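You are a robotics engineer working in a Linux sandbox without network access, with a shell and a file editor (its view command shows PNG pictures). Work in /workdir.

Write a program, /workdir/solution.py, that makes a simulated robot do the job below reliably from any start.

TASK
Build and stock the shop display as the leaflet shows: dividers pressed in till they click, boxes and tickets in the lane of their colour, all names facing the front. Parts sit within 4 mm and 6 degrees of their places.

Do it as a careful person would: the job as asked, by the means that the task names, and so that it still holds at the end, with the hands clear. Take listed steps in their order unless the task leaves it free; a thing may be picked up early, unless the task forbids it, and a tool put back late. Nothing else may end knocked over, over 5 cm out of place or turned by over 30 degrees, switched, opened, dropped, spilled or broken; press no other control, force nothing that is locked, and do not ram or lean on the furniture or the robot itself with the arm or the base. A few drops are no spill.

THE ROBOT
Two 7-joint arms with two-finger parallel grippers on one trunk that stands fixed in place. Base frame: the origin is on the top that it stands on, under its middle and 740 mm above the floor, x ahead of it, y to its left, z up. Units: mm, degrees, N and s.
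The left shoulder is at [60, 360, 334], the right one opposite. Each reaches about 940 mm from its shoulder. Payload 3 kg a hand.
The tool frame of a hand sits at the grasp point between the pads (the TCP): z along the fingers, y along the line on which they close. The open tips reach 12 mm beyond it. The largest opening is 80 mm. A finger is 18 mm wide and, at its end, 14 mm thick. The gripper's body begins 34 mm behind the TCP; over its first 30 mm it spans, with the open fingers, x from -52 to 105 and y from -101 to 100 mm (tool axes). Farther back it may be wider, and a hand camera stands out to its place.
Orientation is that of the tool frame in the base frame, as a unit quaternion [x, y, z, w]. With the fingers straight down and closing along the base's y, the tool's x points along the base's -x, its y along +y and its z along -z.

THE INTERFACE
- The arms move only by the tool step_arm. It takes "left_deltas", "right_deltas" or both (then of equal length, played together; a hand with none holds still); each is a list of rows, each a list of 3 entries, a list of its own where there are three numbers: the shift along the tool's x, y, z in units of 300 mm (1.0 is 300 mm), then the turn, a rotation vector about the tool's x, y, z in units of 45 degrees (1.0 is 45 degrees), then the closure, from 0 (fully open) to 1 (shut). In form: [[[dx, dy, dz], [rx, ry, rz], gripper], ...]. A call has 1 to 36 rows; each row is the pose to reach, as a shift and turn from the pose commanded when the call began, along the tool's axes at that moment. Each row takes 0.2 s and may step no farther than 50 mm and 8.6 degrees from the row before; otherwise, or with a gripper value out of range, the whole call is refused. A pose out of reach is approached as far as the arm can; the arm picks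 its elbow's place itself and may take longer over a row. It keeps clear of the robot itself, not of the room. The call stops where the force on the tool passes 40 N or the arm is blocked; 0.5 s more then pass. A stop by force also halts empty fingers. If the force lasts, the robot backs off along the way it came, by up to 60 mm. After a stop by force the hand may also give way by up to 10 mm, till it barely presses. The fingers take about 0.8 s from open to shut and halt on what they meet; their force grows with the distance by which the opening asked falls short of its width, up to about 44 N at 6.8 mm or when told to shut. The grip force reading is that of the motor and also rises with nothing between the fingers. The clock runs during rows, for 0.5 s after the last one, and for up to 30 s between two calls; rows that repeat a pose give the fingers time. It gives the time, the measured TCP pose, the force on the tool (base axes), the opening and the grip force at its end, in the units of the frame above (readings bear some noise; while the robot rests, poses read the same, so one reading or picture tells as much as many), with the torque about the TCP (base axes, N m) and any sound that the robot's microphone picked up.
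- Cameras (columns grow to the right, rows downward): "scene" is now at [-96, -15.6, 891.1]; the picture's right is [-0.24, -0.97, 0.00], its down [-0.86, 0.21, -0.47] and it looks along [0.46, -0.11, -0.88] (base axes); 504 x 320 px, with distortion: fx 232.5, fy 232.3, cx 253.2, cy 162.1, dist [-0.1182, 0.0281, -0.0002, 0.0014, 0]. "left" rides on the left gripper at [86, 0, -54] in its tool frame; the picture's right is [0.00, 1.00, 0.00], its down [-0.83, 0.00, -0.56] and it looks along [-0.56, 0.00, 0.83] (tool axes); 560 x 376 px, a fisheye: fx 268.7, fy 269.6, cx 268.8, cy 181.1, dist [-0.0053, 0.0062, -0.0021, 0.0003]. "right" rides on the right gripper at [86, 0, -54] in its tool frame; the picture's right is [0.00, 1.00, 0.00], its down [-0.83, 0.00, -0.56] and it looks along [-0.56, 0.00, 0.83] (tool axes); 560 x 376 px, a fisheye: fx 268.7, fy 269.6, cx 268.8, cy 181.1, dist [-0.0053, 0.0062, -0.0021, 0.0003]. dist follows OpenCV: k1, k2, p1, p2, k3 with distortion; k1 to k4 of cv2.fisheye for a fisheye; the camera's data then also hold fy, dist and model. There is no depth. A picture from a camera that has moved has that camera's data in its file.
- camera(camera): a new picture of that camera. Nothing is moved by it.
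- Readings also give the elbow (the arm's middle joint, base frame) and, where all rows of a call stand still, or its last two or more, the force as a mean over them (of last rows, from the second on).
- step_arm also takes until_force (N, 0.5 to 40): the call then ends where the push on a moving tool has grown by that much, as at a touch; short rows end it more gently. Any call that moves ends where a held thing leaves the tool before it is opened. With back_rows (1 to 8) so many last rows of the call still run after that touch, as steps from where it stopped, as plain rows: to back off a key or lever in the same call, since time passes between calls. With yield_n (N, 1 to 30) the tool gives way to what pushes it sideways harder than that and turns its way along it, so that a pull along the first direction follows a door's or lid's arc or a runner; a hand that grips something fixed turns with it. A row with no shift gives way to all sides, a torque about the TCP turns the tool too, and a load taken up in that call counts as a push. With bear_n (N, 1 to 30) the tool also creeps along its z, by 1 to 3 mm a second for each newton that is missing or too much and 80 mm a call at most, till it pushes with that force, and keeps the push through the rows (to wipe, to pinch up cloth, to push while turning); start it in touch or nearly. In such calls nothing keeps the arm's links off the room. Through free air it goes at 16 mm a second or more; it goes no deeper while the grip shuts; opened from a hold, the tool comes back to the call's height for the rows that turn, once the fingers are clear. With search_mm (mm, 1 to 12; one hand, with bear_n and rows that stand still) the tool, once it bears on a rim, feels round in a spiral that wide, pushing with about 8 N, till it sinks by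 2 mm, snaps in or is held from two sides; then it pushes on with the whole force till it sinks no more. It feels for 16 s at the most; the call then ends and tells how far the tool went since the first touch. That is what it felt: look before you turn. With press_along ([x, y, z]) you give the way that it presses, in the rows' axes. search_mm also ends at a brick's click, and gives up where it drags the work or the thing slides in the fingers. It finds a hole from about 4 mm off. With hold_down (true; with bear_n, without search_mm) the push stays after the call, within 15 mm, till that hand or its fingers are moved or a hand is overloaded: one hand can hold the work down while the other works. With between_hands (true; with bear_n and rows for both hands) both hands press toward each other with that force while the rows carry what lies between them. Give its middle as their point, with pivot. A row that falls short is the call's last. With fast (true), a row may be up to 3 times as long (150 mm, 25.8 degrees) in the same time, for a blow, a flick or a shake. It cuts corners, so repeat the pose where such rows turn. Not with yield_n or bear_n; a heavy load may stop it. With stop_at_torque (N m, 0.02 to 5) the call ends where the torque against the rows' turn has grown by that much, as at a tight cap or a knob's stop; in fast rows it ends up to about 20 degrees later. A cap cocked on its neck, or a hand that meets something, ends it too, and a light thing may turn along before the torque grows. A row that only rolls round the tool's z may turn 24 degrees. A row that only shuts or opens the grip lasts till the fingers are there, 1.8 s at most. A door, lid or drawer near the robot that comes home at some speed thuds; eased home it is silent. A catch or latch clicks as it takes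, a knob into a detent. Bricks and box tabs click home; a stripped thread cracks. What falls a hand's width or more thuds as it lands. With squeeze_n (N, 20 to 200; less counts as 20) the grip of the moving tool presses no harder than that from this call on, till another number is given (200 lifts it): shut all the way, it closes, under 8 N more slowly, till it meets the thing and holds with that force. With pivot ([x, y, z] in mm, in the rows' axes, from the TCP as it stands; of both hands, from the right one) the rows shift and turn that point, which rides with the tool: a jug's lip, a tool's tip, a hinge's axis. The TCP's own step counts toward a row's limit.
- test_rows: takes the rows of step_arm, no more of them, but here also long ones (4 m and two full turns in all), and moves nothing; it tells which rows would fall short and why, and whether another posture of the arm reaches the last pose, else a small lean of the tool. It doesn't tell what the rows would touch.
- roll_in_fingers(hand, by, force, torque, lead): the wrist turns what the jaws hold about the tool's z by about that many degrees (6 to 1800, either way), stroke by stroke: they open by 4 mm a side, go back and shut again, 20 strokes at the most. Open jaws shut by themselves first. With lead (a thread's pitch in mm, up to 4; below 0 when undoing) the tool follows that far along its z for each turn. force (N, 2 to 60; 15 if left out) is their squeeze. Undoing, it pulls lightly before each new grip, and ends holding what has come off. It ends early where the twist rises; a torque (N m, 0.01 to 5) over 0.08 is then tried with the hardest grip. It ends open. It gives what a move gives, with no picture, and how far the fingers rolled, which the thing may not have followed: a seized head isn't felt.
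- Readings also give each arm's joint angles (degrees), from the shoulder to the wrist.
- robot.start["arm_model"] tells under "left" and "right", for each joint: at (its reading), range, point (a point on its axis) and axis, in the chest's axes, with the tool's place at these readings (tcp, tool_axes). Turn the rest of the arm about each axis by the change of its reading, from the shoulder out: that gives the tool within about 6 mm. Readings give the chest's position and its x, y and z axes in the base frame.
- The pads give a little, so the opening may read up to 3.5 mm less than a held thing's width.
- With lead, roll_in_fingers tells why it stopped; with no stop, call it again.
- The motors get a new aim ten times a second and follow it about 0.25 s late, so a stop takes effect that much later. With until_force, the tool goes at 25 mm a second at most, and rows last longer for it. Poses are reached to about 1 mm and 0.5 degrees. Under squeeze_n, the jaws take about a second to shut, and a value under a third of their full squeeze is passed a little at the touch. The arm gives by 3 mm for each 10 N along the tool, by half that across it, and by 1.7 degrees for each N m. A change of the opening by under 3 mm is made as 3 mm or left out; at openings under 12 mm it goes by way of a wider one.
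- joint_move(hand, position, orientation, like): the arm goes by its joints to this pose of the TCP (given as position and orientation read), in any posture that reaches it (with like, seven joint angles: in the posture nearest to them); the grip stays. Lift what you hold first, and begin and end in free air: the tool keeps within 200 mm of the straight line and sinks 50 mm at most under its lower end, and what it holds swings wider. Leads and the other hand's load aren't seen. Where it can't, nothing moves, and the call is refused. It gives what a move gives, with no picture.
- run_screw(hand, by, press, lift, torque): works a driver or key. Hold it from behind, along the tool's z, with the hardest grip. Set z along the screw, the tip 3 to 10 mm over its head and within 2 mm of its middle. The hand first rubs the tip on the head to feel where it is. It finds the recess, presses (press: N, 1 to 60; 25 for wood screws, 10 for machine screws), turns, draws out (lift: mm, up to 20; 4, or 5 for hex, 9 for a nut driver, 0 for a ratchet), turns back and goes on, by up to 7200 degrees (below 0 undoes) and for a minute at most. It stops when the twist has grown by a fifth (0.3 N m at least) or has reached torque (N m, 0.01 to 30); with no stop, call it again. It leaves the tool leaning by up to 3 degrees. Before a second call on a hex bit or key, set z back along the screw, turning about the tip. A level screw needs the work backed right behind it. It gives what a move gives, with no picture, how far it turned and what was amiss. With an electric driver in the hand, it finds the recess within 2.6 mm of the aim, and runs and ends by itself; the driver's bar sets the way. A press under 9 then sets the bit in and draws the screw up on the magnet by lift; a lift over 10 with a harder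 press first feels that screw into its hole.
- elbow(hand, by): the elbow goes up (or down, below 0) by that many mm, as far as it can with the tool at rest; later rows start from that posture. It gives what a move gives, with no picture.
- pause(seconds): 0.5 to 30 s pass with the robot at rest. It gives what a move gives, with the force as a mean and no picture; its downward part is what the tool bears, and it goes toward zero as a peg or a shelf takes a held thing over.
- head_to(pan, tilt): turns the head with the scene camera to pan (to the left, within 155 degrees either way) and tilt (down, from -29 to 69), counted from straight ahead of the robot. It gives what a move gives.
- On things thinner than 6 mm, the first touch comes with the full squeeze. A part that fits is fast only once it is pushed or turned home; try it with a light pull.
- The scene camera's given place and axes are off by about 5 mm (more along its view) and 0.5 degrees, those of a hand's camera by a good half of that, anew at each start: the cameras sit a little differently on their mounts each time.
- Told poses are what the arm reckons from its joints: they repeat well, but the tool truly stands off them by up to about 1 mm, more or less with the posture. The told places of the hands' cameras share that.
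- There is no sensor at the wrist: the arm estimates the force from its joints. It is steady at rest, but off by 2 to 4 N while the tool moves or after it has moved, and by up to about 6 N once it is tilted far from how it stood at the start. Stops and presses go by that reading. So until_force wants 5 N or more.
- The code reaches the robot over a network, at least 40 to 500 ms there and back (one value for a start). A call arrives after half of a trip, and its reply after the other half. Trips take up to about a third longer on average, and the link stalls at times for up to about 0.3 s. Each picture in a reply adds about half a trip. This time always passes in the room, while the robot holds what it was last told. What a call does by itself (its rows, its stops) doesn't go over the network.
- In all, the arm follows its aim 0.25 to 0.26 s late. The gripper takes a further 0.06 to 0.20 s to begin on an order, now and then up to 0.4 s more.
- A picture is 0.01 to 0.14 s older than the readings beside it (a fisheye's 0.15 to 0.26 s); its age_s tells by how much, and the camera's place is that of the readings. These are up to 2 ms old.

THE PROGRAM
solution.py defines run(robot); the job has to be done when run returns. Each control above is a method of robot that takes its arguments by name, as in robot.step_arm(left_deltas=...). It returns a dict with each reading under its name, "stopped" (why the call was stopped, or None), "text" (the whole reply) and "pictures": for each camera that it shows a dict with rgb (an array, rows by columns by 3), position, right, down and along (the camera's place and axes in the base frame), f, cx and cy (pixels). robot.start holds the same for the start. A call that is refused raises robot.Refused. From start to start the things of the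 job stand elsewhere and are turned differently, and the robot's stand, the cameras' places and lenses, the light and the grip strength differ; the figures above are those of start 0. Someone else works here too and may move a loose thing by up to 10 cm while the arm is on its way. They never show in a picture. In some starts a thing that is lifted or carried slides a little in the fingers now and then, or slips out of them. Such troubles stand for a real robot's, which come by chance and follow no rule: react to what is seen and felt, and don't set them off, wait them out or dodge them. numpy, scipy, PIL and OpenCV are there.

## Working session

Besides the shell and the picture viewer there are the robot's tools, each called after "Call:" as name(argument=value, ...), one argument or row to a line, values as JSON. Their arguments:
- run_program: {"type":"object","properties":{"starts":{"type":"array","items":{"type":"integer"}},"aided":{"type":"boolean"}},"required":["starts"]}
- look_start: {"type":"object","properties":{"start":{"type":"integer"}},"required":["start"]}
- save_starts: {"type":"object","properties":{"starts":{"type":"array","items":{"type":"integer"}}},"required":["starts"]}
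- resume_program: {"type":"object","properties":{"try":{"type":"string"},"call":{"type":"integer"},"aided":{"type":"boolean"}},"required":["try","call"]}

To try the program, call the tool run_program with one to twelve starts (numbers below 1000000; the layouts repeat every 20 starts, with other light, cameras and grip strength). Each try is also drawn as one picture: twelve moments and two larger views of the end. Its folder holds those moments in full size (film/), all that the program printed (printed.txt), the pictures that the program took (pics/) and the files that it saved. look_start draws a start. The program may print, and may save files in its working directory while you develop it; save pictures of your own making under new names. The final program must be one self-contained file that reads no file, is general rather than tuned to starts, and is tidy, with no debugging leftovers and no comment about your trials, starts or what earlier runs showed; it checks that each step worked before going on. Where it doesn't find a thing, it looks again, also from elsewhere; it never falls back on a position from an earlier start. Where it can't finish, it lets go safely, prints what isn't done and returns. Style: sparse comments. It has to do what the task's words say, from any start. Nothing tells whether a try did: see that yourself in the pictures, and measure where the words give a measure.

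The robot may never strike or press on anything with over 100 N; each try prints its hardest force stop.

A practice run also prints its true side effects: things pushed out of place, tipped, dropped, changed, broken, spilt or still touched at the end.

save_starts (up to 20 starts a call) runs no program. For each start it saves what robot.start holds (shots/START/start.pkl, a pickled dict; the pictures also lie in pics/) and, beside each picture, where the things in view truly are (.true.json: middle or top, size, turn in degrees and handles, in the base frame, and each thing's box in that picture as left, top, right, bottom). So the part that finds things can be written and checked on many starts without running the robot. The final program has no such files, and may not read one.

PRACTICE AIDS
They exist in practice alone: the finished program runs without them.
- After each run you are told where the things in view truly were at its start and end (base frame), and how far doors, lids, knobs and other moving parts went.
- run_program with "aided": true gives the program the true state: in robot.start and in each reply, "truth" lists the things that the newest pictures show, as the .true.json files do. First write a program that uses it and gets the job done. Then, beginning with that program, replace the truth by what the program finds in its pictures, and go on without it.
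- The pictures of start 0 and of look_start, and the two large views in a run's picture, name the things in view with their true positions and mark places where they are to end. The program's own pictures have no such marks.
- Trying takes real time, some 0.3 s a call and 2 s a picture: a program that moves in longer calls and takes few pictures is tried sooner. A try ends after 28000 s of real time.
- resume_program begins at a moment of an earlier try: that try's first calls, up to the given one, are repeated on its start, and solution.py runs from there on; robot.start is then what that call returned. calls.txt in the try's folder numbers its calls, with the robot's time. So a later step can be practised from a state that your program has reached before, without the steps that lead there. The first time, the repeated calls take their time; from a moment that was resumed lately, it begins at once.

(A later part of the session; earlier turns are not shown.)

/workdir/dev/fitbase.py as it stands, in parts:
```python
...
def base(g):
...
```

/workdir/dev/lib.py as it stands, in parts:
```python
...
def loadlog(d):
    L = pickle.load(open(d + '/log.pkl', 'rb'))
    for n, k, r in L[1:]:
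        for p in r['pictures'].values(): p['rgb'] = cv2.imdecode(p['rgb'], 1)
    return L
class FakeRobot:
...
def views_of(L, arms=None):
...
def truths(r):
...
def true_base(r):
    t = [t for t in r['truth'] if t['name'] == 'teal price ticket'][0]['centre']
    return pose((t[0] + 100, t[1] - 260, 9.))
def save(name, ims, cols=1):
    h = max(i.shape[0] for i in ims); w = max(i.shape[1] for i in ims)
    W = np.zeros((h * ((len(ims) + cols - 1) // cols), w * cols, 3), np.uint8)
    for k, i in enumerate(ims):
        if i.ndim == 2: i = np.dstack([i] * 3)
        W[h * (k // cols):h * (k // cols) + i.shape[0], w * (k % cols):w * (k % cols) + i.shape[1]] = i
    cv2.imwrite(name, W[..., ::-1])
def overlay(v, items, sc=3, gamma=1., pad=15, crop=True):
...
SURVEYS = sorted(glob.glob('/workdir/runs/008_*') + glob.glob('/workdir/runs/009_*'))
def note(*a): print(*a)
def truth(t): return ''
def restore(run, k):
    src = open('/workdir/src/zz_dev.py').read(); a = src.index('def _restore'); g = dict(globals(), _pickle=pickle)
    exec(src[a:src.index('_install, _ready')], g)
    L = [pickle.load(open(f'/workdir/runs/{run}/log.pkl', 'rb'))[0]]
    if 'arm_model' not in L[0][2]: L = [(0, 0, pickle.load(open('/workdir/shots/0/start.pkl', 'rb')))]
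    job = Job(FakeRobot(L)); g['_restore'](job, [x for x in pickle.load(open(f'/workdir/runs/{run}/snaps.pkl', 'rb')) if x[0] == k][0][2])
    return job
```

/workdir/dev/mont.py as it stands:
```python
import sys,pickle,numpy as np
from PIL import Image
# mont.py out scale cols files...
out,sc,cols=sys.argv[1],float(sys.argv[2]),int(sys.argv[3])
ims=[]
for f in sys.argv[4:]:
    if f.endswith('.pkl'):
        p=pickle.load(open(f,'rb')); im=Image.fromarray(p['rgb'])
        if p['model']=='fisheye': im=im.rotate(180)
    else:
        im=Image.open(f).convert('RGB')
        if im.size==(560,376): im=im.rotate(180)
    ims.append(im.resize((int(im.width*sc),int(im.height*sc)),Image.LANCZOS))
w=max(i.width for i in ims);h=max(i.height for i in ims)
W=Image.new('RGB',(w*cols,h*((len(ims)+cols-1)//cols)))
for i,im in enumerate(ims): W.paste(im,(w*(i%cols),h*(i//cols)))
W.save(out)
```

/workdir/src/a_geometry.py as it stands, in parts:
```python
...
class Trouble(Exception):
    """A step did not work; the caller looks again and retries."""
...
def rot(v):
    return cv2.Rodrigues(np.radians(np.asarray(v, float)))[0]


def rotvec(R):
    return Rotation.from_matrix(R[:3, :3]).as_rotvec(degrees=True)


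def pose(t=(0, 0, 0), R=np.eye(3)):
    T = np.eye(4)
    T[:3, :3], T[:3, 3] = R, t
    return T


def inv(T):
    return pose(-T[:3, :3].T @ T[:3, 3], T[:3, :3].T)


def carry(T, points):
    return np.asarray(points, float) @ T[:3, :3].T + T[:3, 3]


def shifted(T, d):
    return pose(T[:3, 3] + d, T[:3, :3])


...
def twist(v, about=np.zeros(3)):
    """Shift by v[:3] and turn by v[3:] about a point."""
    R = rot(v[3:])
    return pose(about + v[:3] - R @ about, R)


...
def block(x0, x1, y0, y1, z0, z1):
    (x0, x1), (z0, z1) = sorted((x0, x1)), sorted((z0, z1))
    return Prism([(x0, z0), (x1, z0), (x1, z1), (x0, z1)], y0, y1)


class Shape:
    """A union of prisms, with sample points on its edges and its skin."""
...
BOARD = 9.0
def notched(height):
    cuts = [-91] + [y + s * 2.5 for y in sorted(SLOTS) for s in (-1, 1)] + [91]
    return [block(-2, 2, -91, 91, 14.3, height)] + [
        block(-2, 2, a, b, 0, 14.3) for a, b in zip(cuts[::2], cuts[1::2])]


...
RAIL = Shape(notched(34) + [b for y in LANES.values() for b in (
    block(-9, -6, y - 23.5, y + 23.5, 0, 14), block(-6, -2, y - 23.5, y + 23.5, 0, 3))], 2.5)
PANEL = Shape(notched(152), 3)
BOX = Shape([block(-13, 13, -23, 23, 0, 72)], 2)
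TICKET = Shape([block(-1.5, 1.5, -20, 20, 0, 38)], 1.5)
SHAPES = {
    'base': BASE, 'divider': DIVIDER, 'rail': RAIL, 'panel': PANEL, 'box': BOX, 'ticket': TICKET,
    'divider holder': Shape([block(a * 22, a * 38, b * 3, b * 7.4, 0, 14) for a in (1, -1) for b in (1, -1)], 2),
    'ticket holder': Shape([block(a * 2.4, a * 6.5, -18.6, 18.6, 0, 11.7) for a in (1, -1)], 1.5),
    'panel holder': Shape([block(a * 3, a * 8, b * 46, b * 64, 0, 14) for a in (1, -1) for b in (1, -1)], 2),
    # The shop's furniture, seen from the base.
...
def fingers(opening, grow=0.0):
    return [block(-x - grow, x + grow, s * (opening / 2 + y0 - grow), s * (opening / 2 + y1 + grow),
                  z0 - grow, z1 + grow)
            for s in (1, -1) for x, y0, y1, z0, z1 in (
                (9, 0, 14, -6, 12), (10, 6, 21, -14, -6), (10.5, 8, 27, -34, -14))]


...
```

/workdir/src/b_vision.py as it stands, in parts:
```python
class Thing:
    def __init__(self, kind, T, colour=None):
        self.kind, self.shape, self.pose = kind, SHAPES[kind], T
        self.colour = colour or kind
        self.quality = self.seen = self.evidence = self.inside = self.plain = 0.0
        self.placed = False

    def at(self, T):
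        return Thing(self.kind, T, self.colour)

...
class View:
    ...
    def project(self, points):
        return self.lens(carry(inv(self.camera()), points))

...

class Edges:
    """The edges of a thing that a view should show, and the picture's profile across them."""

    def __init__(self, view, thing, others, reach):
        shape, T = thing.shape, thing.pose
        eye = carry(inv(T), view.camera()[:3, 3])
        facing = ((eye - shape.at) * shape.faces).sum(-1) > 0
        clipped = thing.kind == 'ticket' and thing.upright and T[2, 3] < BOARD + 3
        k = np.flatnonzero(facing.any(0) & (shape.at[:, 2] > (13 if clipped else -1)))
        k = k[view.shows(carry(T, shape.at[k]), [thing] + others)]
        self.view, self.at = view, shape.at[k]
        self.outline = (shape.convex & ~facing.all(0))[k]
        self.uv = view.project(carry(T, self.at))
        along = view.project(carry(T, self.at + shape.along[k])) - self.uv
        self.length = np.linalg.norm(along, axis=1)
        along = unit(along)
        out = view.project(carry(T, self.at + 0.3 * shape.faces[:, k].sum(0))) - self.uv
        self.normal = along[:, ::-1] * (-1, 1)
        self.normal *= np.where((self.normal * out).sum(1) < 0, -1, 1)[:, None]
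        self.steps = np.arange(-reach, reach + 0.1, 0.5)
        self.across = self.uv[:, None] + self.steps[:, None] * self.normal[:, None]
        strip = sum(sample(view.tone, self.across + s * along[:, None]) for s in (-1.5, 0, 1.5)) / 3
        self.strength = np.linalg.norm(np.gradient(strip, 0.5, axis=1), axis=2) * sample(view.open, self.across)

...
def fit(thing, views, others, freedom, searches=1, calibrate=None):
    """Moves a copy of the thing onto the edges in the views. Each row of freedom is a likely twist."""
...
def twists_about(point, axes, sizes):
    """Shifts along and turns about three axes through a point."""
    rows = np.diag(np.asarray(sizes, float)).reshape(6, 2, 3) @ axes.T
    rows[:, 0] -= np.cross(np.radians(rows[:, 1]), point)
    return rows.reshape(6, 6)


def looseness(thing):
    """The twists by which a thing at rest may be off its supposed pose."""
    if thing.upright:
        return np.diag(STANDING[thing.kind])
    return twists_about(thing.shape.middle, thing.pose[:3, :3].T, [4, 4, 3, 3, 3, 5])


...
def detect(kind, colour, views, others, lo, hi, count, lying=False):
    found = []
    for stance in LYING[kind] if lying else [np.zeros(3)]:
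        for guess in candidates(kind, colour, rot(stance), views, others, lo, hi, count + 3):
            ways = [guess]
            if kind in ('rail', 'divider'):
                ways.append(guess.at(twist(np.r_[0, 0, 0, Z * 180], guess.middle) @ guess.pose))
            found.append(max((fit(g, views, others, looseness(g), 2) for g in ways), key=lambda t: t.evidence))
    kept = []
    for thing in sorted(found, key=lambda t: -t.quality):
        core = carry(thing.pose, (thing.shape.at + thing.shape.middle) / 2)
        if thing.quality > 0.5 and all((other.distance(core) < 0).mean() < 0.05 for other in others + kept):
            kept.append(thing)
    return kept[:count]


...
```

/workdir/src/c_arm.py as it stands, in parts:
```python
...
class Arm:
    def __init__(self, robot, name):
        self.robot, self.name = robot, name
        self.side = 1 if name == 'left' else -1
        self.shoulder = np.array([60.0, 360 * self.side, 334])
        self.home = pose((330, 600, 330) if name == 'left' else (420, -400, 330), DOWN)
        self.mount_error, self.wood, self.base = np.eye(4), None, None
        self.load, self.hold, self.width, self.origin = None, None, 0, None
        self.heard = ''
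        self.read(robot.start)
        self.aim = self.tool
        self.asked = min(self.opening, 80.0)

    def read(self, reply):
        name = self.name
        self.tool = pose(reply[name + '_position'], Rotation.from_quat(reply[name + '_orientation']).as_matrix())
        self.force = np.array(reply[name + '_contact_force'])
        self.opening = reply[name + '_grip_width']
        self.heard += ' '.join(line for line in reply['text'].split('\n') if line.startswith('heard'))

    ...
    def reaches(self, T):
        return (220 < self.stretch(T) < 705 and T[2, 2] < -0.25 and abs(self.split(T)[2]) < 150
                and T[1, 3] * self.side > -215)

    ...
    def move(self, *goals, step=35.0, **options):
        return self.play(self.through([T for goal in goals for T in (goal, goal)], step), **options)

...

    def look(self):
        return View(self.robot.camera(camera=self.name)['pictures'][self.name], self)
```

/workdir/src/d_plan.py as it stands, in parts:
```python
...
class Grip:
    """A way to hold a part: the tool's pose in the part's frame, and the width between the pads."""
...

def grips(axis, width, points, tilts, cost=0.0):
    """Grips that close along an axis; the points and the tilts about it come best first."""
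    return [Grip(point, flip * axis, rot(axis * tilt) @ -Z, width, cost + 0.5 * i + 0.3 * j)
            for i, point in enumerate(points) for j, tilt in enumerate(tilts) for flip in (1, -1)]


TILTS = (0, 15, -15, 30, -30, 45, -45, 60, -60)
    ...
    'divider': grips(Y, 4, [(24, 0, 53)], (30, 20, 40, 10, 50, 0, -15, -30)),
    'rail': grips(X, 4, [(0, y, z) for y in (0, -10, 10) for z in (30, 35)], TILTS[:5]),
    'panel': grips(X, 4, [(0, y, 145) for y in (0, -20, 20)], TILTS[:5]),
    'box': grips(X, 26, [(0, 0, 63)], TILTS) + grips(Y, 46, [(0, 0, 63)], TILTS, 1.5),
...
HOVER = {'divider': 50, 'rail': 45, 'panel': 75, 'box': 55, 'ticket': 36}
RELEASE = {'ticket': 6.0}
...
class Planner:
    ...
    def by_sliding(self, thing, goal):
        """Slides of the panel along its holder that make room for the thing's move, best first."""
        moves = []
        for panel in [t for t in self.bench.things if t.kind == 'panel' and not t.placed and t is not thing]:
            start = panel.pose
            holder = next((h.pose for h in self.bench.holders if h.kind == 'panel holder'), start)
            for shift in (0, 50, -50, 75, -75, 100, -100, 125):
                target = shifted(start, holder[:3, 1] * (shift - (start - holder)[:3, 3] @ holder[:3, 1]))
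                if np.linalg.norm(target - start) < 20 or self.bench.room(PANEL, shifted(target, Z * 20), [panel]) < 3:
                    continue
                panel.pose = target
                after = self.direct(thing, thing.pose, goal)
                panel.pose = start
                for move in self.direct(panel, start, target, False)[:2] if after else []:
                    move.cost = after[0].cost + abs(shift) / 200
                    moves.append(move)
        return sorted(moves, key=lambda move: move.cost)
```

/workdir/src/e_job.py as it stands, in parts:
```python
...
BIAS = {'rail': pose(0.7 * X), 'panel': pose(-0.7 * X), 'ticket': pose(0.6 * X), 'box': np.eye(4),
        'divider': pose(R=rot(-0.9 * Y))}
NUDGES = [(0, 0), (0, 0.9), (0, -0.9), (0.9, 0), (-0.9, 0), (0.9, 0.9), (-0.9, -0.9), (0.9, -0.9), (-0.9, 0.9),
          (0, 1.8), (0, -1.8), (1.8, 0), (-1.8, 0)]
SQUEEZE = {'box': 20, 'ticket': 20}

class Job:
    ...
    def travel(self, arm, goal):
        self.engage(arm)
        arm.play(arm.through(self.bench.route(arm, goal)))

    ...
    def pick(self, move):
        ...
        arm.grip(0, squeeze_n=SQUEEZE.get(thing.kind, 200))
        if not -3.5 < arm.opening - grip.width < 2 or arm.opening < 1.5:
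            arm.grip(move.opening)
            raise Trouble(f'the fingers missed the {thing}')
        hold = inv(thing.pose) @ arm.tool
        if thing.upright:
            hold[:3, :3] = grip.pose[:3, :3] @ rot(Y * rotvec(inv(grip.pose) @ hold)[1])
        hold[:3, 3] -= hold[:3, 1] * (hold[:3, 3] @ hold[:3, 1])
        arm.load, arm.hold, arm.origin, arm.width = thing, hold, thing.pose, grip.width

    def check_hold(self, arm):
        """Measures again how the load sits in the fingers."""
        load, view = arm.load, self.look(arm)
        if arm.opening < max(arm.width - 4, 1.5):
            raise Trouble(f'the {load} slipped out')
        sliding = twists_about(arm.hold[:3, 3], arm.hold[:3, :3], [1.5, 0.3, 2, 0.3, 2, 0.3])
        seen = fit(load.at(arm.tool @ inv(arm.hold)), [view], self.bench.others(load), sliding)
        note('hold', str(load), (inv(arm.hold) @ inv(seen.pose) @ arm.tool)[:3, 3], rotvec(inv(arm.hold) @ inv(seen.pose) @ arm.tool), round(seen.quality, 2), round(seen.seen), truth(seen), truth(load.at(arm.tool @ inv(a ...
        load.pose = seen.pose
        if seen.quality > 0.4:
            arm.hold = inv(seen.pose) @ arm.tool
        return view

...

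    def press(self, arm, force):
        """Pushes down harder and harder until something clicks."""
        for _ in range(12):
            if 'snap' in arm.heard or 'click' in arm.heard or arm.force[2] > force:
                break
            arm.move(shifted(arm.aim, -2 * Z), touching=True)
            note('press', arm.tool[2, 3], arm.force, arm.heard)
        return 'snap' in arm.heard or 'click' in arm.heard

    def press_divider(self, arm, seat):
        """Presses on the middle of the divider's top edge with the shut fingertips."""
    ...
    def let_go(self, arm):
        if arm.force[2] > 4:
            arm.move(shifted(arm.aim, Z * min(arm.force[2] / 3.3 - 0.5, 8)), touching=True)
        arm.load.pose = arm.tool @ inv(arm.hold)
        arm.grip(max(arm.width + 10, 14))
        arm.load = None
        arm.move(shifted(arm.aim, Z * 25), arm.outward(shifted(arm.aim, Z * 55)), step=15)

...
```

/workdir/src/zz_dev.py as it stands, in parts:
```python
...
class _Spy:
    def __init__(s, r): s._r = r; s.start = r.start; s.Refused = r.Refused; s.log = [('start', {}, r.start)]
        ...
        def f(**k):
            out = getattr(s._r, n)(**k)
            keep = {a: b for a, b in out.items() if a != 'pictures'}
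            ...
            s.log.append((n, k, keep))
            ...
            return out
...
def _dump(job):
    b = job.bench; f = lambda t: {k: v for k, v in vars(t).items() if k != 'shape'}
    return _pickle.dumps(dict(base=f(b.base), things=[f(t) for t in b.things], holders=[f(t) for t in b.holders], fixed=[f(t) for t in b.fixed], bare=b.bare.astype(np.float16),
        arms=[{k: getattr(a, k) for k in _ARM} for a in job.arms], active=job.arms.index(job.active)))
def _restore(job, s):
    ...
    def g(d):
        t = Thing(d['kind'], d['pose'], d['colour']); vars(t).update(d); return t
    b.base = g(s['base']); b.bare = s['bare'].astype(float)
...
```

```bash
cd /workdir && cat > /tmp/v.py <<'E'
import sys; sys.path.insert(0,'/workdir/dev')
from lib import *
job=restore('015_start8',4)
L=loadlog('/workdir/runs/017_start8')
arms,V=views_of(L,{a.name:a for a in job.arms})
by={v.call:v for k in V for v in V[k]}
ims=[]
for c,kind in ((14,'rail'),(46,'rail'),(83,'box'),(89,'box')):
    v=by[c]; ims.append(overlay(v,[],sc=1,gamma=.7,crop=False) if 0 else np.ascontiguousarray((255*(v.rgb/255.)**.7).astype(np.uint8)[::-1,::-1]))
save('/tmp/a.png',[cv2.resize(i[:, 130:450],None,fx=2,fy=2,interpolation=cv2.INTER_CUBIC) for i in ims],2)
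E
python /tmp/v.py
```

```text
(no output)
```

View /tmp/a.png

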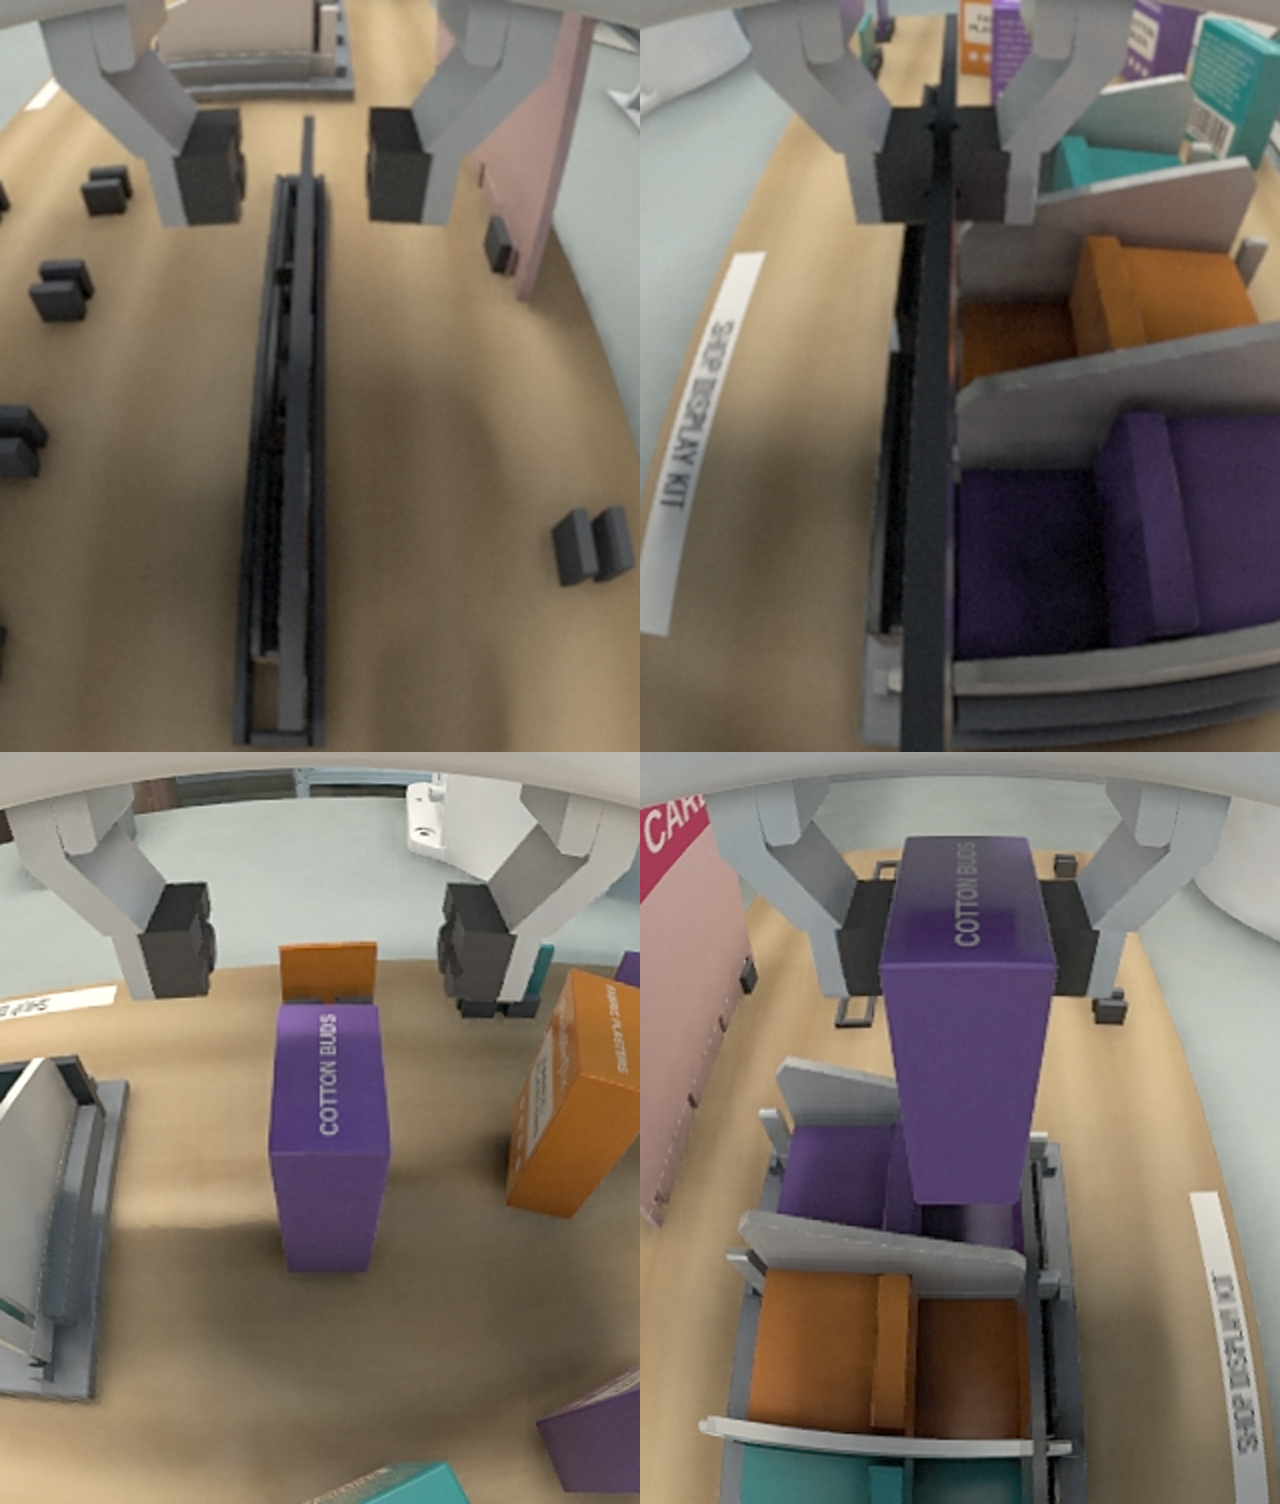

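```bash
cd /workdir && cat > /tmp/v.py <<'E'
import sys; sys.path.insert(0,'/workdir/dev')
import lib
from lib import *
job=restore('015_start8',4)
L=loadlog('/workdir/runs/017_start8')
arms,V=views_of(L,{a.name:a for a in job.arms})
by={v.call:v for k in V for v in V[k]}
print(job.left.base[:3,3], job.right.base[:3,3], rotvec(job.left.base), rotvec(job.right.base), job.left.mount_error[:3,3])
def tool(c,s): r=L[c][2]; return pose(r[s+'_position'],Rotation.from_quat(r[s+'_orientation']).as_matrix())
for s in (0,.15,.3,.45):
    SHAPES['box']=Shape([block(-13+s,13-s,-23+s,23-s,0,72-s)],2)
    out=[]
    for c0,cg,c1,col in ((83,86,89,'purple'),(97,100,103,'orange'),(111,114,117,'teal')):
        T=min([t for t in truths(L[c0][2]) if t[0]=='box' and t[1]==col],key=lambda t:np.linalg.norm(t[3][:3,3]-tool(cg,'left')[:3,3]))[3]
        th=Thing('box',T,col); f=fit(th,[by[c0]],[],looseness(th)/2)
        g=fit(th,[by[c0]],[],[3,3,3,.5,.5,4])
        hold=inv(f.pose)@tool(cg,'left'); hold[:3,3]-=hold[:3,1]*(hold[:3,3]@hold[:3,1])
        sl=twists_about(hold[:3,3],hold[:3,:3],[1.5,.3,2,.3,2,.3])
        ld=th.at(tool(c1,'left')@inv(hold)); h=fit(ld,[by[c1]],[],sl)
        D=inv(ld.pose)@h.pose
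        print(s,col,'pick',(inv(T)@f.pose)[:3,3],'free',(inv(T)@g.pose)[:3,3],'hand foot',D[:3,3],rotvec(D),round(f.quality,2),round(h.quality,2))
E
python /tmp/v.py
```

```text
[352.55   9.74   8.94] [353.65   9.41   8.68] [-0.08  0.04 -0.37] [-0.18 -0.   -0.08] [1.11 1.63 0.19]Traceback (most recent call last):
  File "/tmp/v.py", line 19, in <module>
    ld=th.at(tool(c1,'left')@inv(hold)); h=fit(ld,[by[c1]],[],sl)
             ~~~~^^^^^^^^^^^
  File "/tmp/v.py", line 9, in tool
    def tool(c,s): r=L[c][2]; return pose(r[s+'_position'],Rotation.from_quat(r[s+'_orientation']).as_matrix())
                                          ~^^^^^^^^^^^^^^^
KeyError: 'left_position'
```

```bash
cd /workdir && sed -i "s/^def tool(c,s): r=L\[c\]\[2\];/def tool(c,s): r=[x[2] for x in L[:c+1] if 'left_position' in x[2]][-1];/" /tmp/v.py && python /tmp/v.py
```

```text
[352.55   9.74   8.94] [353.65   9.41   8.68] [-0.08  0.04 -0.37] [-0.18 -0.   -0.08] [1.11 1.63 0.19]
0 purple pick [ 0.39 -0.98 -0.39] free [ 0.48 -1.23 -0.86] hand foot [-0.64  0.84  0.5 ] [ 1.36  0.13 -0.01] 0.96 0.72
0 orange pick [-0.28 -0.07 -0.32] free [-0.17 -0.4  -1.2 ] hand foot [-0.39 -2.14 -0.9 ] [-0.22  0.09 -0.  ] 0.91 0.78
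0 teal pick [-0.06 -2.05 -0.05] free [ 0.   -2.22 -0.01] hand foot [-0.66 -1.51  1.92] [-1.26  0.1   0.21] 0.94 0.69
0.15 purple pick [ 0.35 -0.69  0.03] free [ 0.45 -0.59  0.07] hand foot [-0.51  0.61  0.42] [ 0.37  0.02 -0.03] 0.96 0.71
0.15 orange pick [-0.26  0.05 -0.08] free [-0.25  0.01 -0.25] hand foot [-0.52 -0.94 -0.27] [0.22 0.19 0.09] 0.95 0.84
0.15 teal pick [-0.01 -1.09  0.25] free [ 0.09 -1.19  0.31] hand foot [-0.45 -0.1   0.92] [-1.02  0.06  0.14] 0.94 0.64
0.3 purple pick [ 0.28 -0.34  0.51] free [ 0.42 -0.01  1.01] hand foot [-0.47  0.66  0.38] [ 0.3  -0.11  0.04] 0.95 0.76
0.3 orange pick [-0.38  0.21  0.23] free [-0.3   0.46  0.76] hand foot [-0.63 -0.43  0.14] [0.25 0.18 0.17] 0.9 0.89
0.3 teal pick [ 0.04 -0.1   0.55] free [ 0.16 -0.14  0.63] hand foot [-0.67 -1.07  0.77] [-1.54  0.14  0.2 ] 0.94 0.77
0.45 purple pick [ 0.1  -0.06  0.48] free [0.41 0.54 1.98] hand foot [-0.63  0.83  0.82] [ 0.27 -0.07  0.09] 0.77 0.75
0.45 orange pick [-0.53  0.38  0.33] free [-0.37  0.96  1.79] hand foot [-0.73 -0.16  0.67] [0.2  0.17 0.26] 0.87 0.91
0.45 teal pick [0.1  0.9  0.84] free [0.22 0.92 0.95] hand foot [-0.71 -1.47  0.5 ] [-1.09  0.08  0.25] 0.93 0.86
```

```bash
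cd /workdir && python - <<'P'
s=open('src/a_geometry.py').read()
s=s.replace("BOX = Shape([block(-13, 13, -23, 23, 0, 72)], 2)","BOX = Shape([block(-12.75, 12.75, -22.75, 22.75, 0, 71.8)], 2)")
open('src/a_geometry.py','w').write(s)

s=open('src/b_vision.py').read()
s=s.replace('''        clipped = thing.kind == 'ticket' and thing.upright and T[2, 3] < BOARD + 3
        k = np.flatnonzero(facing.any(0) & (shape.at[:, 2] > (13 if clipped else -1)))
''','''        sunk = HOLDER_HEIGHT.get(thing.kind, -1) if thing.upright and T[2, 3] < BOARD + 3 else -1
        k = np.flatnonzero(facing.any(0) & (shape.at[:, 2] > sunk))
''')
s=s.replace('''class Edges:
''','''HOLDER_HEIGHT = {'ticket': 13, 'rail': 7}


class Edges:
''')
open('src/b_vision.py','w').write(s)

s=open('src/d_plan.py').read()
s=s.replace('''def grips(axis, width, points, tilts, cost=0.0):
    """Grips that close along an axis; the points and the tilts about it come best first."""
    return [Grip(point, flip * axis, rot(axis * tilt) @ -Z, width, cost + 0.5 * i + 0.3 * j)
''','''def grips(axis, width, points, tilts, cost=0.0, lead=0.0):
    """Grips that close along an axis, best first. A lead toward the camera brings a long part's end into view."""
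    return [Grip(point + lead * np.cross(flip * axis, -Z), flip * axis, rot(axis * tilt) @ -Z, width,
                 cost + 0.5 * i + 0.3 * j)
''')
s=s.replace("grips(X, 4, [(0, y, z) for y in (0, -10, 10) for z in (30, 35)], TILTS[:5])","grips(X, 4, [(0, 0, 30), (0, 0, 35)], TILTS[:5], lead=9)")
s=s.replace("grips(X, 4, [(0, y, 145) for y in (0, -20, 20)], TILTS[:5])","grips(X, 4, [(0, 0, 145)], TILTS[:5], lead=10)")
s=s.replace("for shift in (0, 50, -50, 75, -75, 100, -100, 125):","for shift in (0, 50, -50, 75, -75, 100, -100, 115, 130):")
open('src/d_plan.py','w').write(s)

s=open('src/c_arm.py').read()
s=s.replace("and T[1, 3] * self.side > -215)","and T[1, 3] * self.side > self.limit)")
s=s.replace("        self.mount_error, self.wood","        self.limit = -215 if name == 'left' else -360\n        self.mount_error, self.wood")
open('src/c_arm.py','w').write(s)

s=open('src/e_job.py').read()
a=s.index("NUDGES = "); b=s.index("SQUEEZE =")
s=s[:a]+'''SIDEWAYS = [(0, 0), (0, 0.9), (0, -0.9), (0, 1.8), (0, -1.8), (1, 0.4), (1, -0.4), (-1, 0.4), (-1, -0.4),
            (0, 2.7), (0, -2.7), (1, 1.3), (1, -1.3), (-1, 1.3), (-1, -1.3)]
NUDGES = {'rail': SIDEWAYS, 'panel': SIDEWAYS, 'divider': SIDEWAYS[:9],
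          'box': [(0, 0), (0, 1.8), (0, -1.8), (0, 0), (0, 3.5), (0, -3.5)],
          'ticket': [(0, 0), (0.8, 0), (-0.8, 0), (0, 1.5), (0, -1.5), (1.6, 0), (-1.6, 0)]}
'''+s[b:]
a=s.index("    def check_hold("); b=s.index("    def press(")
s=s[:a]+'''    def check_hold(self, arm, view):
        """Measures again how the load sits in the fingers."""
        if not arm.holds():
            raise Trouble(f'the {arm.load} slipped out')
        load, others = arm.load, self.bench.others(arm.load)
        held = load.at(arm.tool @ inv(arm.hold))
        sliding = twists_about(arm.hold[:3, 3], arm.hold[:3, :3], [1.5, 0.3, 2, 0.3, 2, 0.3])
        seen = fit(held, [view], others, sliding)
        if seen.quality < 0.6:
            slips = [twist(np.r_[0, 0, sink, 0, turn, 0]) for sink in (0, 7) for turn in range(-24, 25, 8)]
            seen = max([seen] + [fit(held.at(arm.tool @ slip @ inv(arm.hold)), [view], others, sliding)
                                 for slip in slips], key=lambda t: t.quality * (t.seen + 20) ** 0.25)
        note('hold', str(load), (inv(held.pose) @ seen.pose)[:3, 3], rotvec(inv(held.pose) @ seen.pose), round(seen.quality, 2), round(seen.seen), truth(seen), truth(held))
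        if seen.quality > 0.4:
            arm.hold = inv(seen.pose) @ arm.tool
        load.pose = arm.tool @ inv(arm.hold)

    def sight(self, arm, view, target):
        """The target, corrected by where this view shows the base."""
        bench = self.bench
        base = fit(bench.base.at(arm.base), [view], bench.things, [0.7, 0.7, 0.5, 0.1, 0.1, 0.2], 0)
        note('base', base.pose[:3, 3] - arm.base[:3, 3], rotvec(base.pose), round(base.quality, 2), round(base.seen))
        return base.pose @ inv(bench.base.pose) @ target

    def put(self, arm, target, final):
        kind = arm.load.kind
        lift = Z * RELEASE.get(kind, 0) * final
        arm.move(shifted(arm.aim, Z * 22), step=10)
        self.travel(arm, shifted(target @ arm.hold, Z * HOVER[kind] + lift))
        for nudge in NUDGES[kind]:
            view = self.look(arm)
            self.check_hold(arm, view)
            seat = self.sight(arm, view, target) @ BIAS[kind] if final else target
            if self.lower(arm, shifted(seat @ pose((*nudge, 0)), lift), final):
                break
            arm.move(shifted(arm.aim, Z * (target[2, 3] + HOVER[kind] - (arm.aim @ inv(arm.hold))[2, 3]) + lift), step=12)
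        else:
            raise Trouble(f'the {arm.load} does not go in')
        clicked = not final or kind != 'divider' or self.press(arm, 22)
        self.let_go(arm)
        if not clicked:
            self.press_divider(arm, seat)

    def lower(self, arm, seat, final):
        """Feels the load down; True if it gets to its seat."""
        kind, tool = arm.load.kind, seat @ arm.hold
        hanging = kind == 'ticket' and final
        if hanging:
            ahead = shifted(tool, -2.5 * seat[:3, 0])
            arm.move(shifted(ahead, Z * HOVER[kind]))
            arm.move(shifted(ahead, Z * 12), until_force=8)
        arm.move(shifted(tool, Z * (12 if hanging else HOVER[kind])))
        for _ in range(4):
            before = arm.tool[2, 3]
            touched = arm.move(shifted(tool, -Z * (0 if hanging else 3)), until_force=7, touching=True)
            short = arm.tool[2, 3] - tool[2, 3]
            note('lower', kind, touched, round(short, 1), arm.force, arm.heard)
            if short < (4 if kind == 'divider' else 2.5):
                return True
            if before - arm.tool[2, 3] < 3:
                break
        return False

'''+s[b:]
open('src/e_job.py','w').write(s)
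s=open('src/c_arm.py').read()
s=s.replace('''    def look(self):''','''    def holds(self):
        return self.opening > max(self.width - 4, 1.5)

    def look(self):''')
open('src/c_arm.py','w').write(s)
P
cat > /tmp/v.py <<'E'
import sys; sys.path.insert(0,'/workdir/dev')
import lib
from lib import *
job=restore('015_start8',4)
L=loadlog('/workdir/runs/017_start8')
arms,V=views_of(L,{a.name:a for a in job.arms})
by={v.call:v for k in V for v in V[k]}
for h in (-1,4,7,13,15):
  HOLDER_HEIGHT['rail']=h
  for c in (14,27,40):
    T=[t for t in truths(L[c][2]) if t[0]=='rail'][0][3]
    th=Thing('rail',T); f=fit(th,[by[c]],[],looseness(th)/2)
    g=th.at(twist(np.r_[0,0,0,Z*180],th.middle)@th.pose); g=fit(g,[by[c]],[],looseness(th)/2)
    print(h,(inv(T)@f.pose)[:3,3],rotvec(inv(T)@f.pose),round(f.quality,2),round(f.evidence),'flip',round(g.quality,2),round(g.evidence))
E
python /tmp/v.py; cat /tmp/det.py | head -40
```

```text
-1 [ 1.92 -0.05  0.17] [-0.03  2.42  0.01] 0.54 58 flip 0.45 -19
-1 [ 2.16 -0.19 -0.04] [-0.02  0.35  0.62] 0.32 3 flip 0.52 -2
-1 [ 2.46 -0.57 -0.02] [-0.01  0.1   1.84] 0.35 -31 flip 0.41 -32
4 [ 1.32 -0.03  0.03] [0.01 0.41 1.67] 0.41 8 flip 0.32 12
4 [ 1.33 -0.03 -0.09] [-0.02  0.27  1.46] 0.39 1 flip 0.56 17
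4 [1.37 1.78 0.08] [0.01 0.43 1.38] 0.42 11 flip 0.54 49
7 [1.39 0.01 0.02] [0.01 0.32 1.67] 0.4 7 flip 0.33 16
7 [ 1.46 -0.01 -0.08] [-0.01  0.12  1.46] 0.4 0 flip 0.57 20
7 [1.55 1.82 0.07] [0.01 0.34 1.46] 0.41 3 flip 0.55 52
13 [1.48 0.07 0.  ] [0.01 0.27 1.69] 0.42 3 flip 0.34 23
13 [ 1.47  0.03 -0.08] [-0.01  0.11  1.45] 0.4 -1 flip 0.4 36
13 [ 2.27 -0.56 -0.02] [0.   0.22 1.95] 0.41 -3 flip 0.56 53
15 [ 2.36  0.29 -0.02] [0.01 0.11 1.85] 0.44 -2 flip 0.65 47
15 [ 2.2   0.05 -0.04] [-0.01  0.08  1.93] 0.56 17 flip 0.66 47
15 [ 2.35 -0.46 -0.06] [0.01 0.15 1.91] 0.4 2 flip 0.65 46
__import__('sys').path.insert(0,'/workdir/dev')
from lib import *
cals=pickle.load(open('/tmp/cals.pkl','rb'))
for d in SURVEYS:
    L=loadlog(d); arms={n: Arm(FakeRobot(L), n) for n in ('left', 'right')}
    for s,a in arms.items(): a.mount_error,a.wood,B=cals[d,s]
    arms,V=views_of(L,arms); th=truths(L[0][2]); known=[Thing('base',B)]; c=B[:3,3]
    line=d[-7:]+':'
    for kind,col,n in [('panel','panel',1),('divider','divider',4),('rail','rail',1)]+[('box',k,2) for k in LANES]+[('ticket',k,1) for k in LANES]:
        side='left' if kind in('box','ticket') else 'right'
        lo,hi=(c+(-150,60,0),c+(160,420,0)) if side=='left' else (c+(-150,-430,0),c+(200,60,0))
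        kept=detect(kind,col,V[side][3:],known,lo,hi,n) or detect(kind,col,V[side][3:],known,lo,hi,n,True)
        if len(kept)<n: line+=f' MISSING {kind} {col}'
        known+=kept
    for t in known[1:]:
        m=read_print(t,V['left' if t.kind!='panel' else 'right'][3:],[o for o in known if o is not t]) if t.kind in PATCHES else 0
        k,cc,S,T,tt=min([x for x in th if x[:2]==(t.kind,t.colour)],key=lambda x:np.linalg.norm(carry(x[3],x[2].middle)-t.middle))
        e=np.linalg.norm(t.middle-tt['centre']); a=np.linalg.norm(rotvec(t.pose@inv(T)))
        line+=' %s%.2f/%.1f'%(t.kind[0],t.quality,m)+(' BAD %.0f %.0f'%(e,a) if e>3 or a>6 else '')
    print(line)
```

```bash
cd /workdir && cat > /tmp/v.py <<'E'
import sys; sys.path.insert(0,'/workdir/dev')
import lib
from lib import *
job=restore('015_start8',4)
L=loadlog('/workdir/runs/017_start8')
arms,V=views_of(L,{a.name:a for a in job.arms})
by={v.call:v for k in V for v in V[k]}
c=27
T=[t for t in truths(L[c][2]) if t[0]=='rail'][0][3]; T=shifted(T,(.6,-.6,-.3))
v=by[c]; v.rgb=np.clip(v.rgb*2.,0,255).astype(np.uint8)
a=overlay(v,[(RAIL,T)],sc=4,gamma=.8,pad=22)
b=overlay(v,[(RAIL,T)],sc=4,gamma=.8,pad=22)
import copy
S=copy.copy(RAIL); uv=v.project(carry(T,RAIL.at)); k=[uv[:,0].argmin(),uv[:,0].argmax(),uv[:,1].argmin(),uv[:,1].argmax()]; S.at=RAIL.at[k]; S.hides=lambda e,p:np.zeros(len(p),bool)
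b=overlay(v,[(S,T)],sc=4,gamma=.8,pad=22)
o=[overlay(by[k],[(S,T)],sc=4,gamma=.6,pad=25) for k in by if 14<k<24]
save('/tmp/a.png',[a,b],2); save('/tmp/b.png',o,3)
E
python /tmp/v.py; python dev/mont.py /tmp/c.png 1 1 /tmp/a.png >/dev/null; python -c "
import cv2
print(cv2.imread('/tmp/a.png').shape,cv2.imread('/tmp/b.png').shape)"
```

```text
(1359, 578, 3) (901, 2298, 3)
```

View /tmp/a.png

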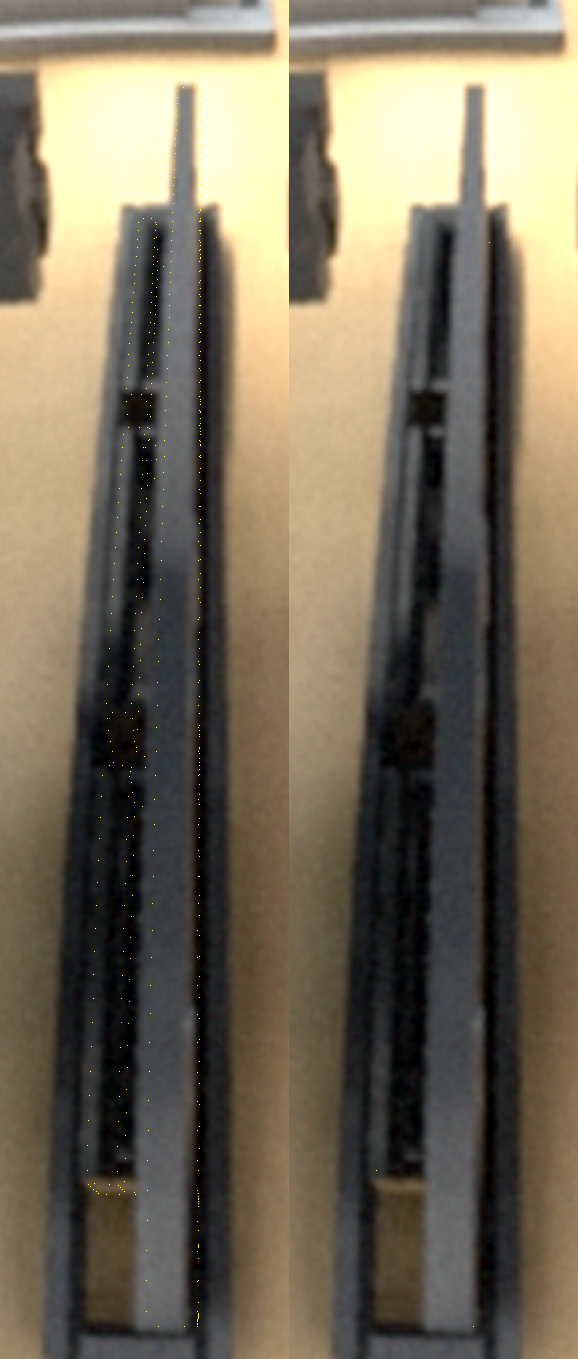

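```bash
cd /workdir && cat > /tmp/v.py <<'E'
import sys; sys.path.insert(0,'/workdir/dev')
import lib
from lib import *
cals=pickle.load(open('/tmp/cals.pkl','rb'))
def frame(w,t,h,l): return [block(-3.5+s*w,-3.5+s*(w+t),-l-t,l+t,0,h) for s in(1,-1)]+[block(-3.5-w,-3.5+w,s*l,s*(l+t),0,h) for s in(1,-1)]
data=[]
for d in [x for x in SURVEYS if x.endswith(('start2','start3','start11'))]:
    L=loadlog(d); arms={n: Arm(FakeRobot(L), n) for n in ('left', 'right')}
    for s,a in arms.items(): a.mount_error,a.wood,B=cals[d,s]
    arms,V=views_of(L,arms); data.append((shifted(true_base(L[0][2]),(40.5,-270,0)),V['right'][3:]))
def score(p):
    SHAPES['rail']=Shape(frame(*p),4); HOLDER_HEIGHT['rail']=-1; out=[]
    for T,vs in data:
        f=fit(Thing('rail',T),vs,[],[2,2,.5,.1,.1,.5]); out.append((f.quality,f.evidence,*(f.pose-T)[:3,3]))
    return np.mean(out,0)
for p in [(6.5,3,4,92),(6.5,3,6,92),(6.5,3,8,92),(6.5,3,10,92),(7,3,6,92.5),(6,3,6,92),(6.5,4,6,92),(7,3,8,92.5)]: print(p,score(p))
S=Shape(frame(6.5,3,6,92),3); SHAPES['rail']=S
T,vs=data[0]; f=fit(Thing('rail',T),vs,[],[2,2,.5,.1,.1,.5])
save('/tmp/a.png',[overlay(v,[(S,f.pose)],sc=4,gamma=.6,pad=8) for v in vs[:2]],1)
E
python /tmp/v.py
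```

```text
(6.5, 3, 4, 92) [  0.9  342.82  -0.04  -1.28  -1.36]
(6.5, 3, 6, 92) [  0.91 304.49  -0.03  -1.24  -1.35]
(6.5, 3, 8, 92) [  0.79 255.42  -0.08  -1.25  -1.26]
(6.5, 3, 10, 92) [  0.65 246.83  -0.07  -1.23  -0.87]
(7, 3, 6, 92.5) [  0.75 267.69  -0.26  -1.16  -0.94]
(6, 3, 6, 92) [  0.84 272.74  -0.11  -1.23  -0.94]
(6.5, 4, 6, 92) [  0.65 242.91  -0.44  -1.26  -0.69]
(7, 3, 8, 92.5) [  0.7  235.64  -0.3   -1.21  -1.02]
```

View /tmp/a.png

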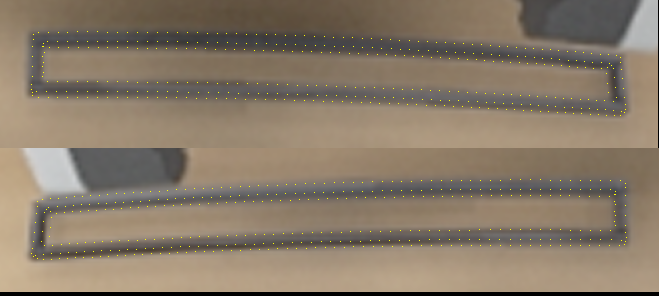

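```bash
cd /workdir && python - <<'P'
s=open('src/a_geometry.py').read()
s=s.replace("PANEL = Shape(notched(152), 3)","""FRAMED_RAIL = Shape(RAIL.prisms + [block(x, x + 3, -95, 95, 0, 4) for x in (-13, 3)]
                    + [block(-10, 3, y, y + 3, 0, 4) for y in (-95, 92)], 2.5)
PANEL = Shape(notched(152), 3)""")
open('src/a_geometry.py','w').write(s)
s=open('src/b_vision.py').read()
s=s.replace('''    def __init__(self, kind, T, colour=None):
        self.kind, self.shape, self.pose = kind, SHAPES[kind], T''','''    def __init__(self, kind, T, colour=None, shape=None):
        self.kind, self.shape, self.pose = kind, shape or SHAPES[kind], T''')
s=s.replace("return Thing(self.kind, T, self.colour)","return Thing(self.kind, T, self.colour, self.shape)")
s=s.replace('''        sunk = HOLDER_HEIGHT.get(thing.kind, -1) if thing.upright and T[2, 3] < BOARD + 3 else -1
        k = np.flatnonzero(facing.any(0) & (shape.at[:, 2] > sunk))
''','''        clipped = thing.kind == 'ticket' and thing.upright and T[2, 3] < BOARD + 3
        k = np.flatnonzero(facing.any(0) & (shape.at[:, 2] > (13 if clipped else -1)))
''')
s=s.replace('''HOLDER_HEIGHT = {'ticket': 13, 'rail': 7}


''','')
s=s.replace('''            found.append(max((fit(g''','''            if kind == 'rail' and not lying:
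                ways += [Thing(kind, way.pose, shape=FRAMED_RAIL) for way in ways]
            found.append(max((fit(g''')
open('src/b_vision.py','w').write(s)
s=open('src/e_job.py').read()
s=s.replace("        arm.load, arm.hold, arm.origin,","        thing.shape = SHAPES[thing.kind]\n        arm.load, arm.hold, arm.origin,")
open('src/e_job.py','w').write(s)
s=open('src/zz_dev.py').read()
s=s.replace("f = lambda t: {k: v for k, v in vars(t).items() if k != 'shape'}","f = lambda t: dict({k: v for k, v in vars(t).items() if k != 'shape'}, framed=t.shape is FRAMED_RAIL)")
s=s.replace("t = Thing(d['kind'], d['pose'], d['colour']);","t = Thing(d['kind'], d['pose'], d['colour'], FRAMED_RAIL if d.get('framed') else None);")
open('src/zz_dev.py','w').write(s)
P
cat > /tmp/v.py <<'E'
import sys; sys.path.insert(0,'/workdir/dev')
import lib
from lib import *
cals=pickle.load(open('/tmp/cals.pkl','rb'))
def ways(T,vs,lo=1,n=2):
    o=[]
    for S in (RAIL,FRAMED_RAIL):
        th=Thing('rail',shifted(T,(1,-1,0)),shape=S)
        for g in (th,th.at(twist(np.r_[0,0,0,Z*180],th.middle)@th.pose)):
            f=fit(g,vs,[],looseness(th)*lo,n); o.append('%.2f/%4.0f'%(f.quality,f.evidence)+(str((inv(T)@f.pose)[:3,3].round(1)) if g is th else ''))
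    return ' '.join(o)
for d in SURVEYS:
    L=loadlog(d); arms={n: Arm(FakeRobot(L), n) for n in ('left', 'right')}
    for s,a in arms.items(): a.mount_error,a.wood,B=cals[d,s]
    arms,V=views_of(L,arms); T=[t for t in truths(L[0][2]) if t[0]=='rail'][0][3]
    print(d[-7:],ways(T,V['right'][3:]))
job=restore('015_start8',4)
L=loadlog('/workdir/runs/017_start8')
arms,V=views_of(L,{a.name:a for a in job.arms})
by={v.call:v for k in V for v in V[k]}
T=[t for t in truths(L[14][2]) if t[0]=='rail'][0][3]
for c in (14,27,40): print(c,ways(T,[by[c]],.5,1))
print(ways(T,[by[k] for k in by if 14<k<25]))
E
python /tmp/v.py
```

```text
_start0 0.74/ 340[-1.5 -0.1  0. ] 0.45/ 104 0.27/ 179[-1.1  0.  -0.2] 0.31/ -24
_start2 0.40/  31[-4.3 -0.1 -0.3] 0.54/  30 0.45/  46[-1.4  4.3 -0.2] 0.55/  53
_start1 0.75/ 415[-1.3  0.  -0.5] 0.51/  81 0.45/ 271[-1.5 -0.1 -0.3] 0.42/  29
start11 0.73/ 357[0.4 0.2 0.9] 0.54/ 297 0.51/ 255[0.4 0.2 0.4] 0.40/ -68
start16 0.70/ 404[ 0.7 -0.1 -0.4] 0.64/ 343 0.48/ 264[3.4 0.4 0. ] 0.61/ 379
_start3 0.50/ 122[-2.5  0.2 -0.3] 0.39/  70 0.20/  -7[-4.7  0.1 -0.6] 0.34/-108
_start4 0.65/ 276[ 0.4  0.9 -0.7] 0.46/  46 0.41/  54[ 4.4  1.1 -0.7] 0.46/  75
_start7 0.86/ 519[-0.1 -0.8  0.7] 0.75/ 419 0.88/ 881[-0.6 -0.6  0.6] 0.64/ 316
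14 0.54/  59[ 1.9 -0.1  0.2] 0.30/ -19 0.75/ 180[ 0.  -0.6  0.4] 0.53/ 110
27 0.32/   5[ 2.2 -0.3 -0. ] 0.52/  31 0.70/ 150[ 0.  -0.8  0.3] 0.54/ 130
40 0.29/ -31[ 2.6 -0.6 -0. ] 0.48/ -11 0.73/ 174[ 0.3 -0.8  0.3] 0.49/ 121
0.72/ 422[ 0.3 -0.5 -0.7] 0.56/ 237 0.80/ 701[ 0.8 -0.6 -0.7] 0.58/ 292
```

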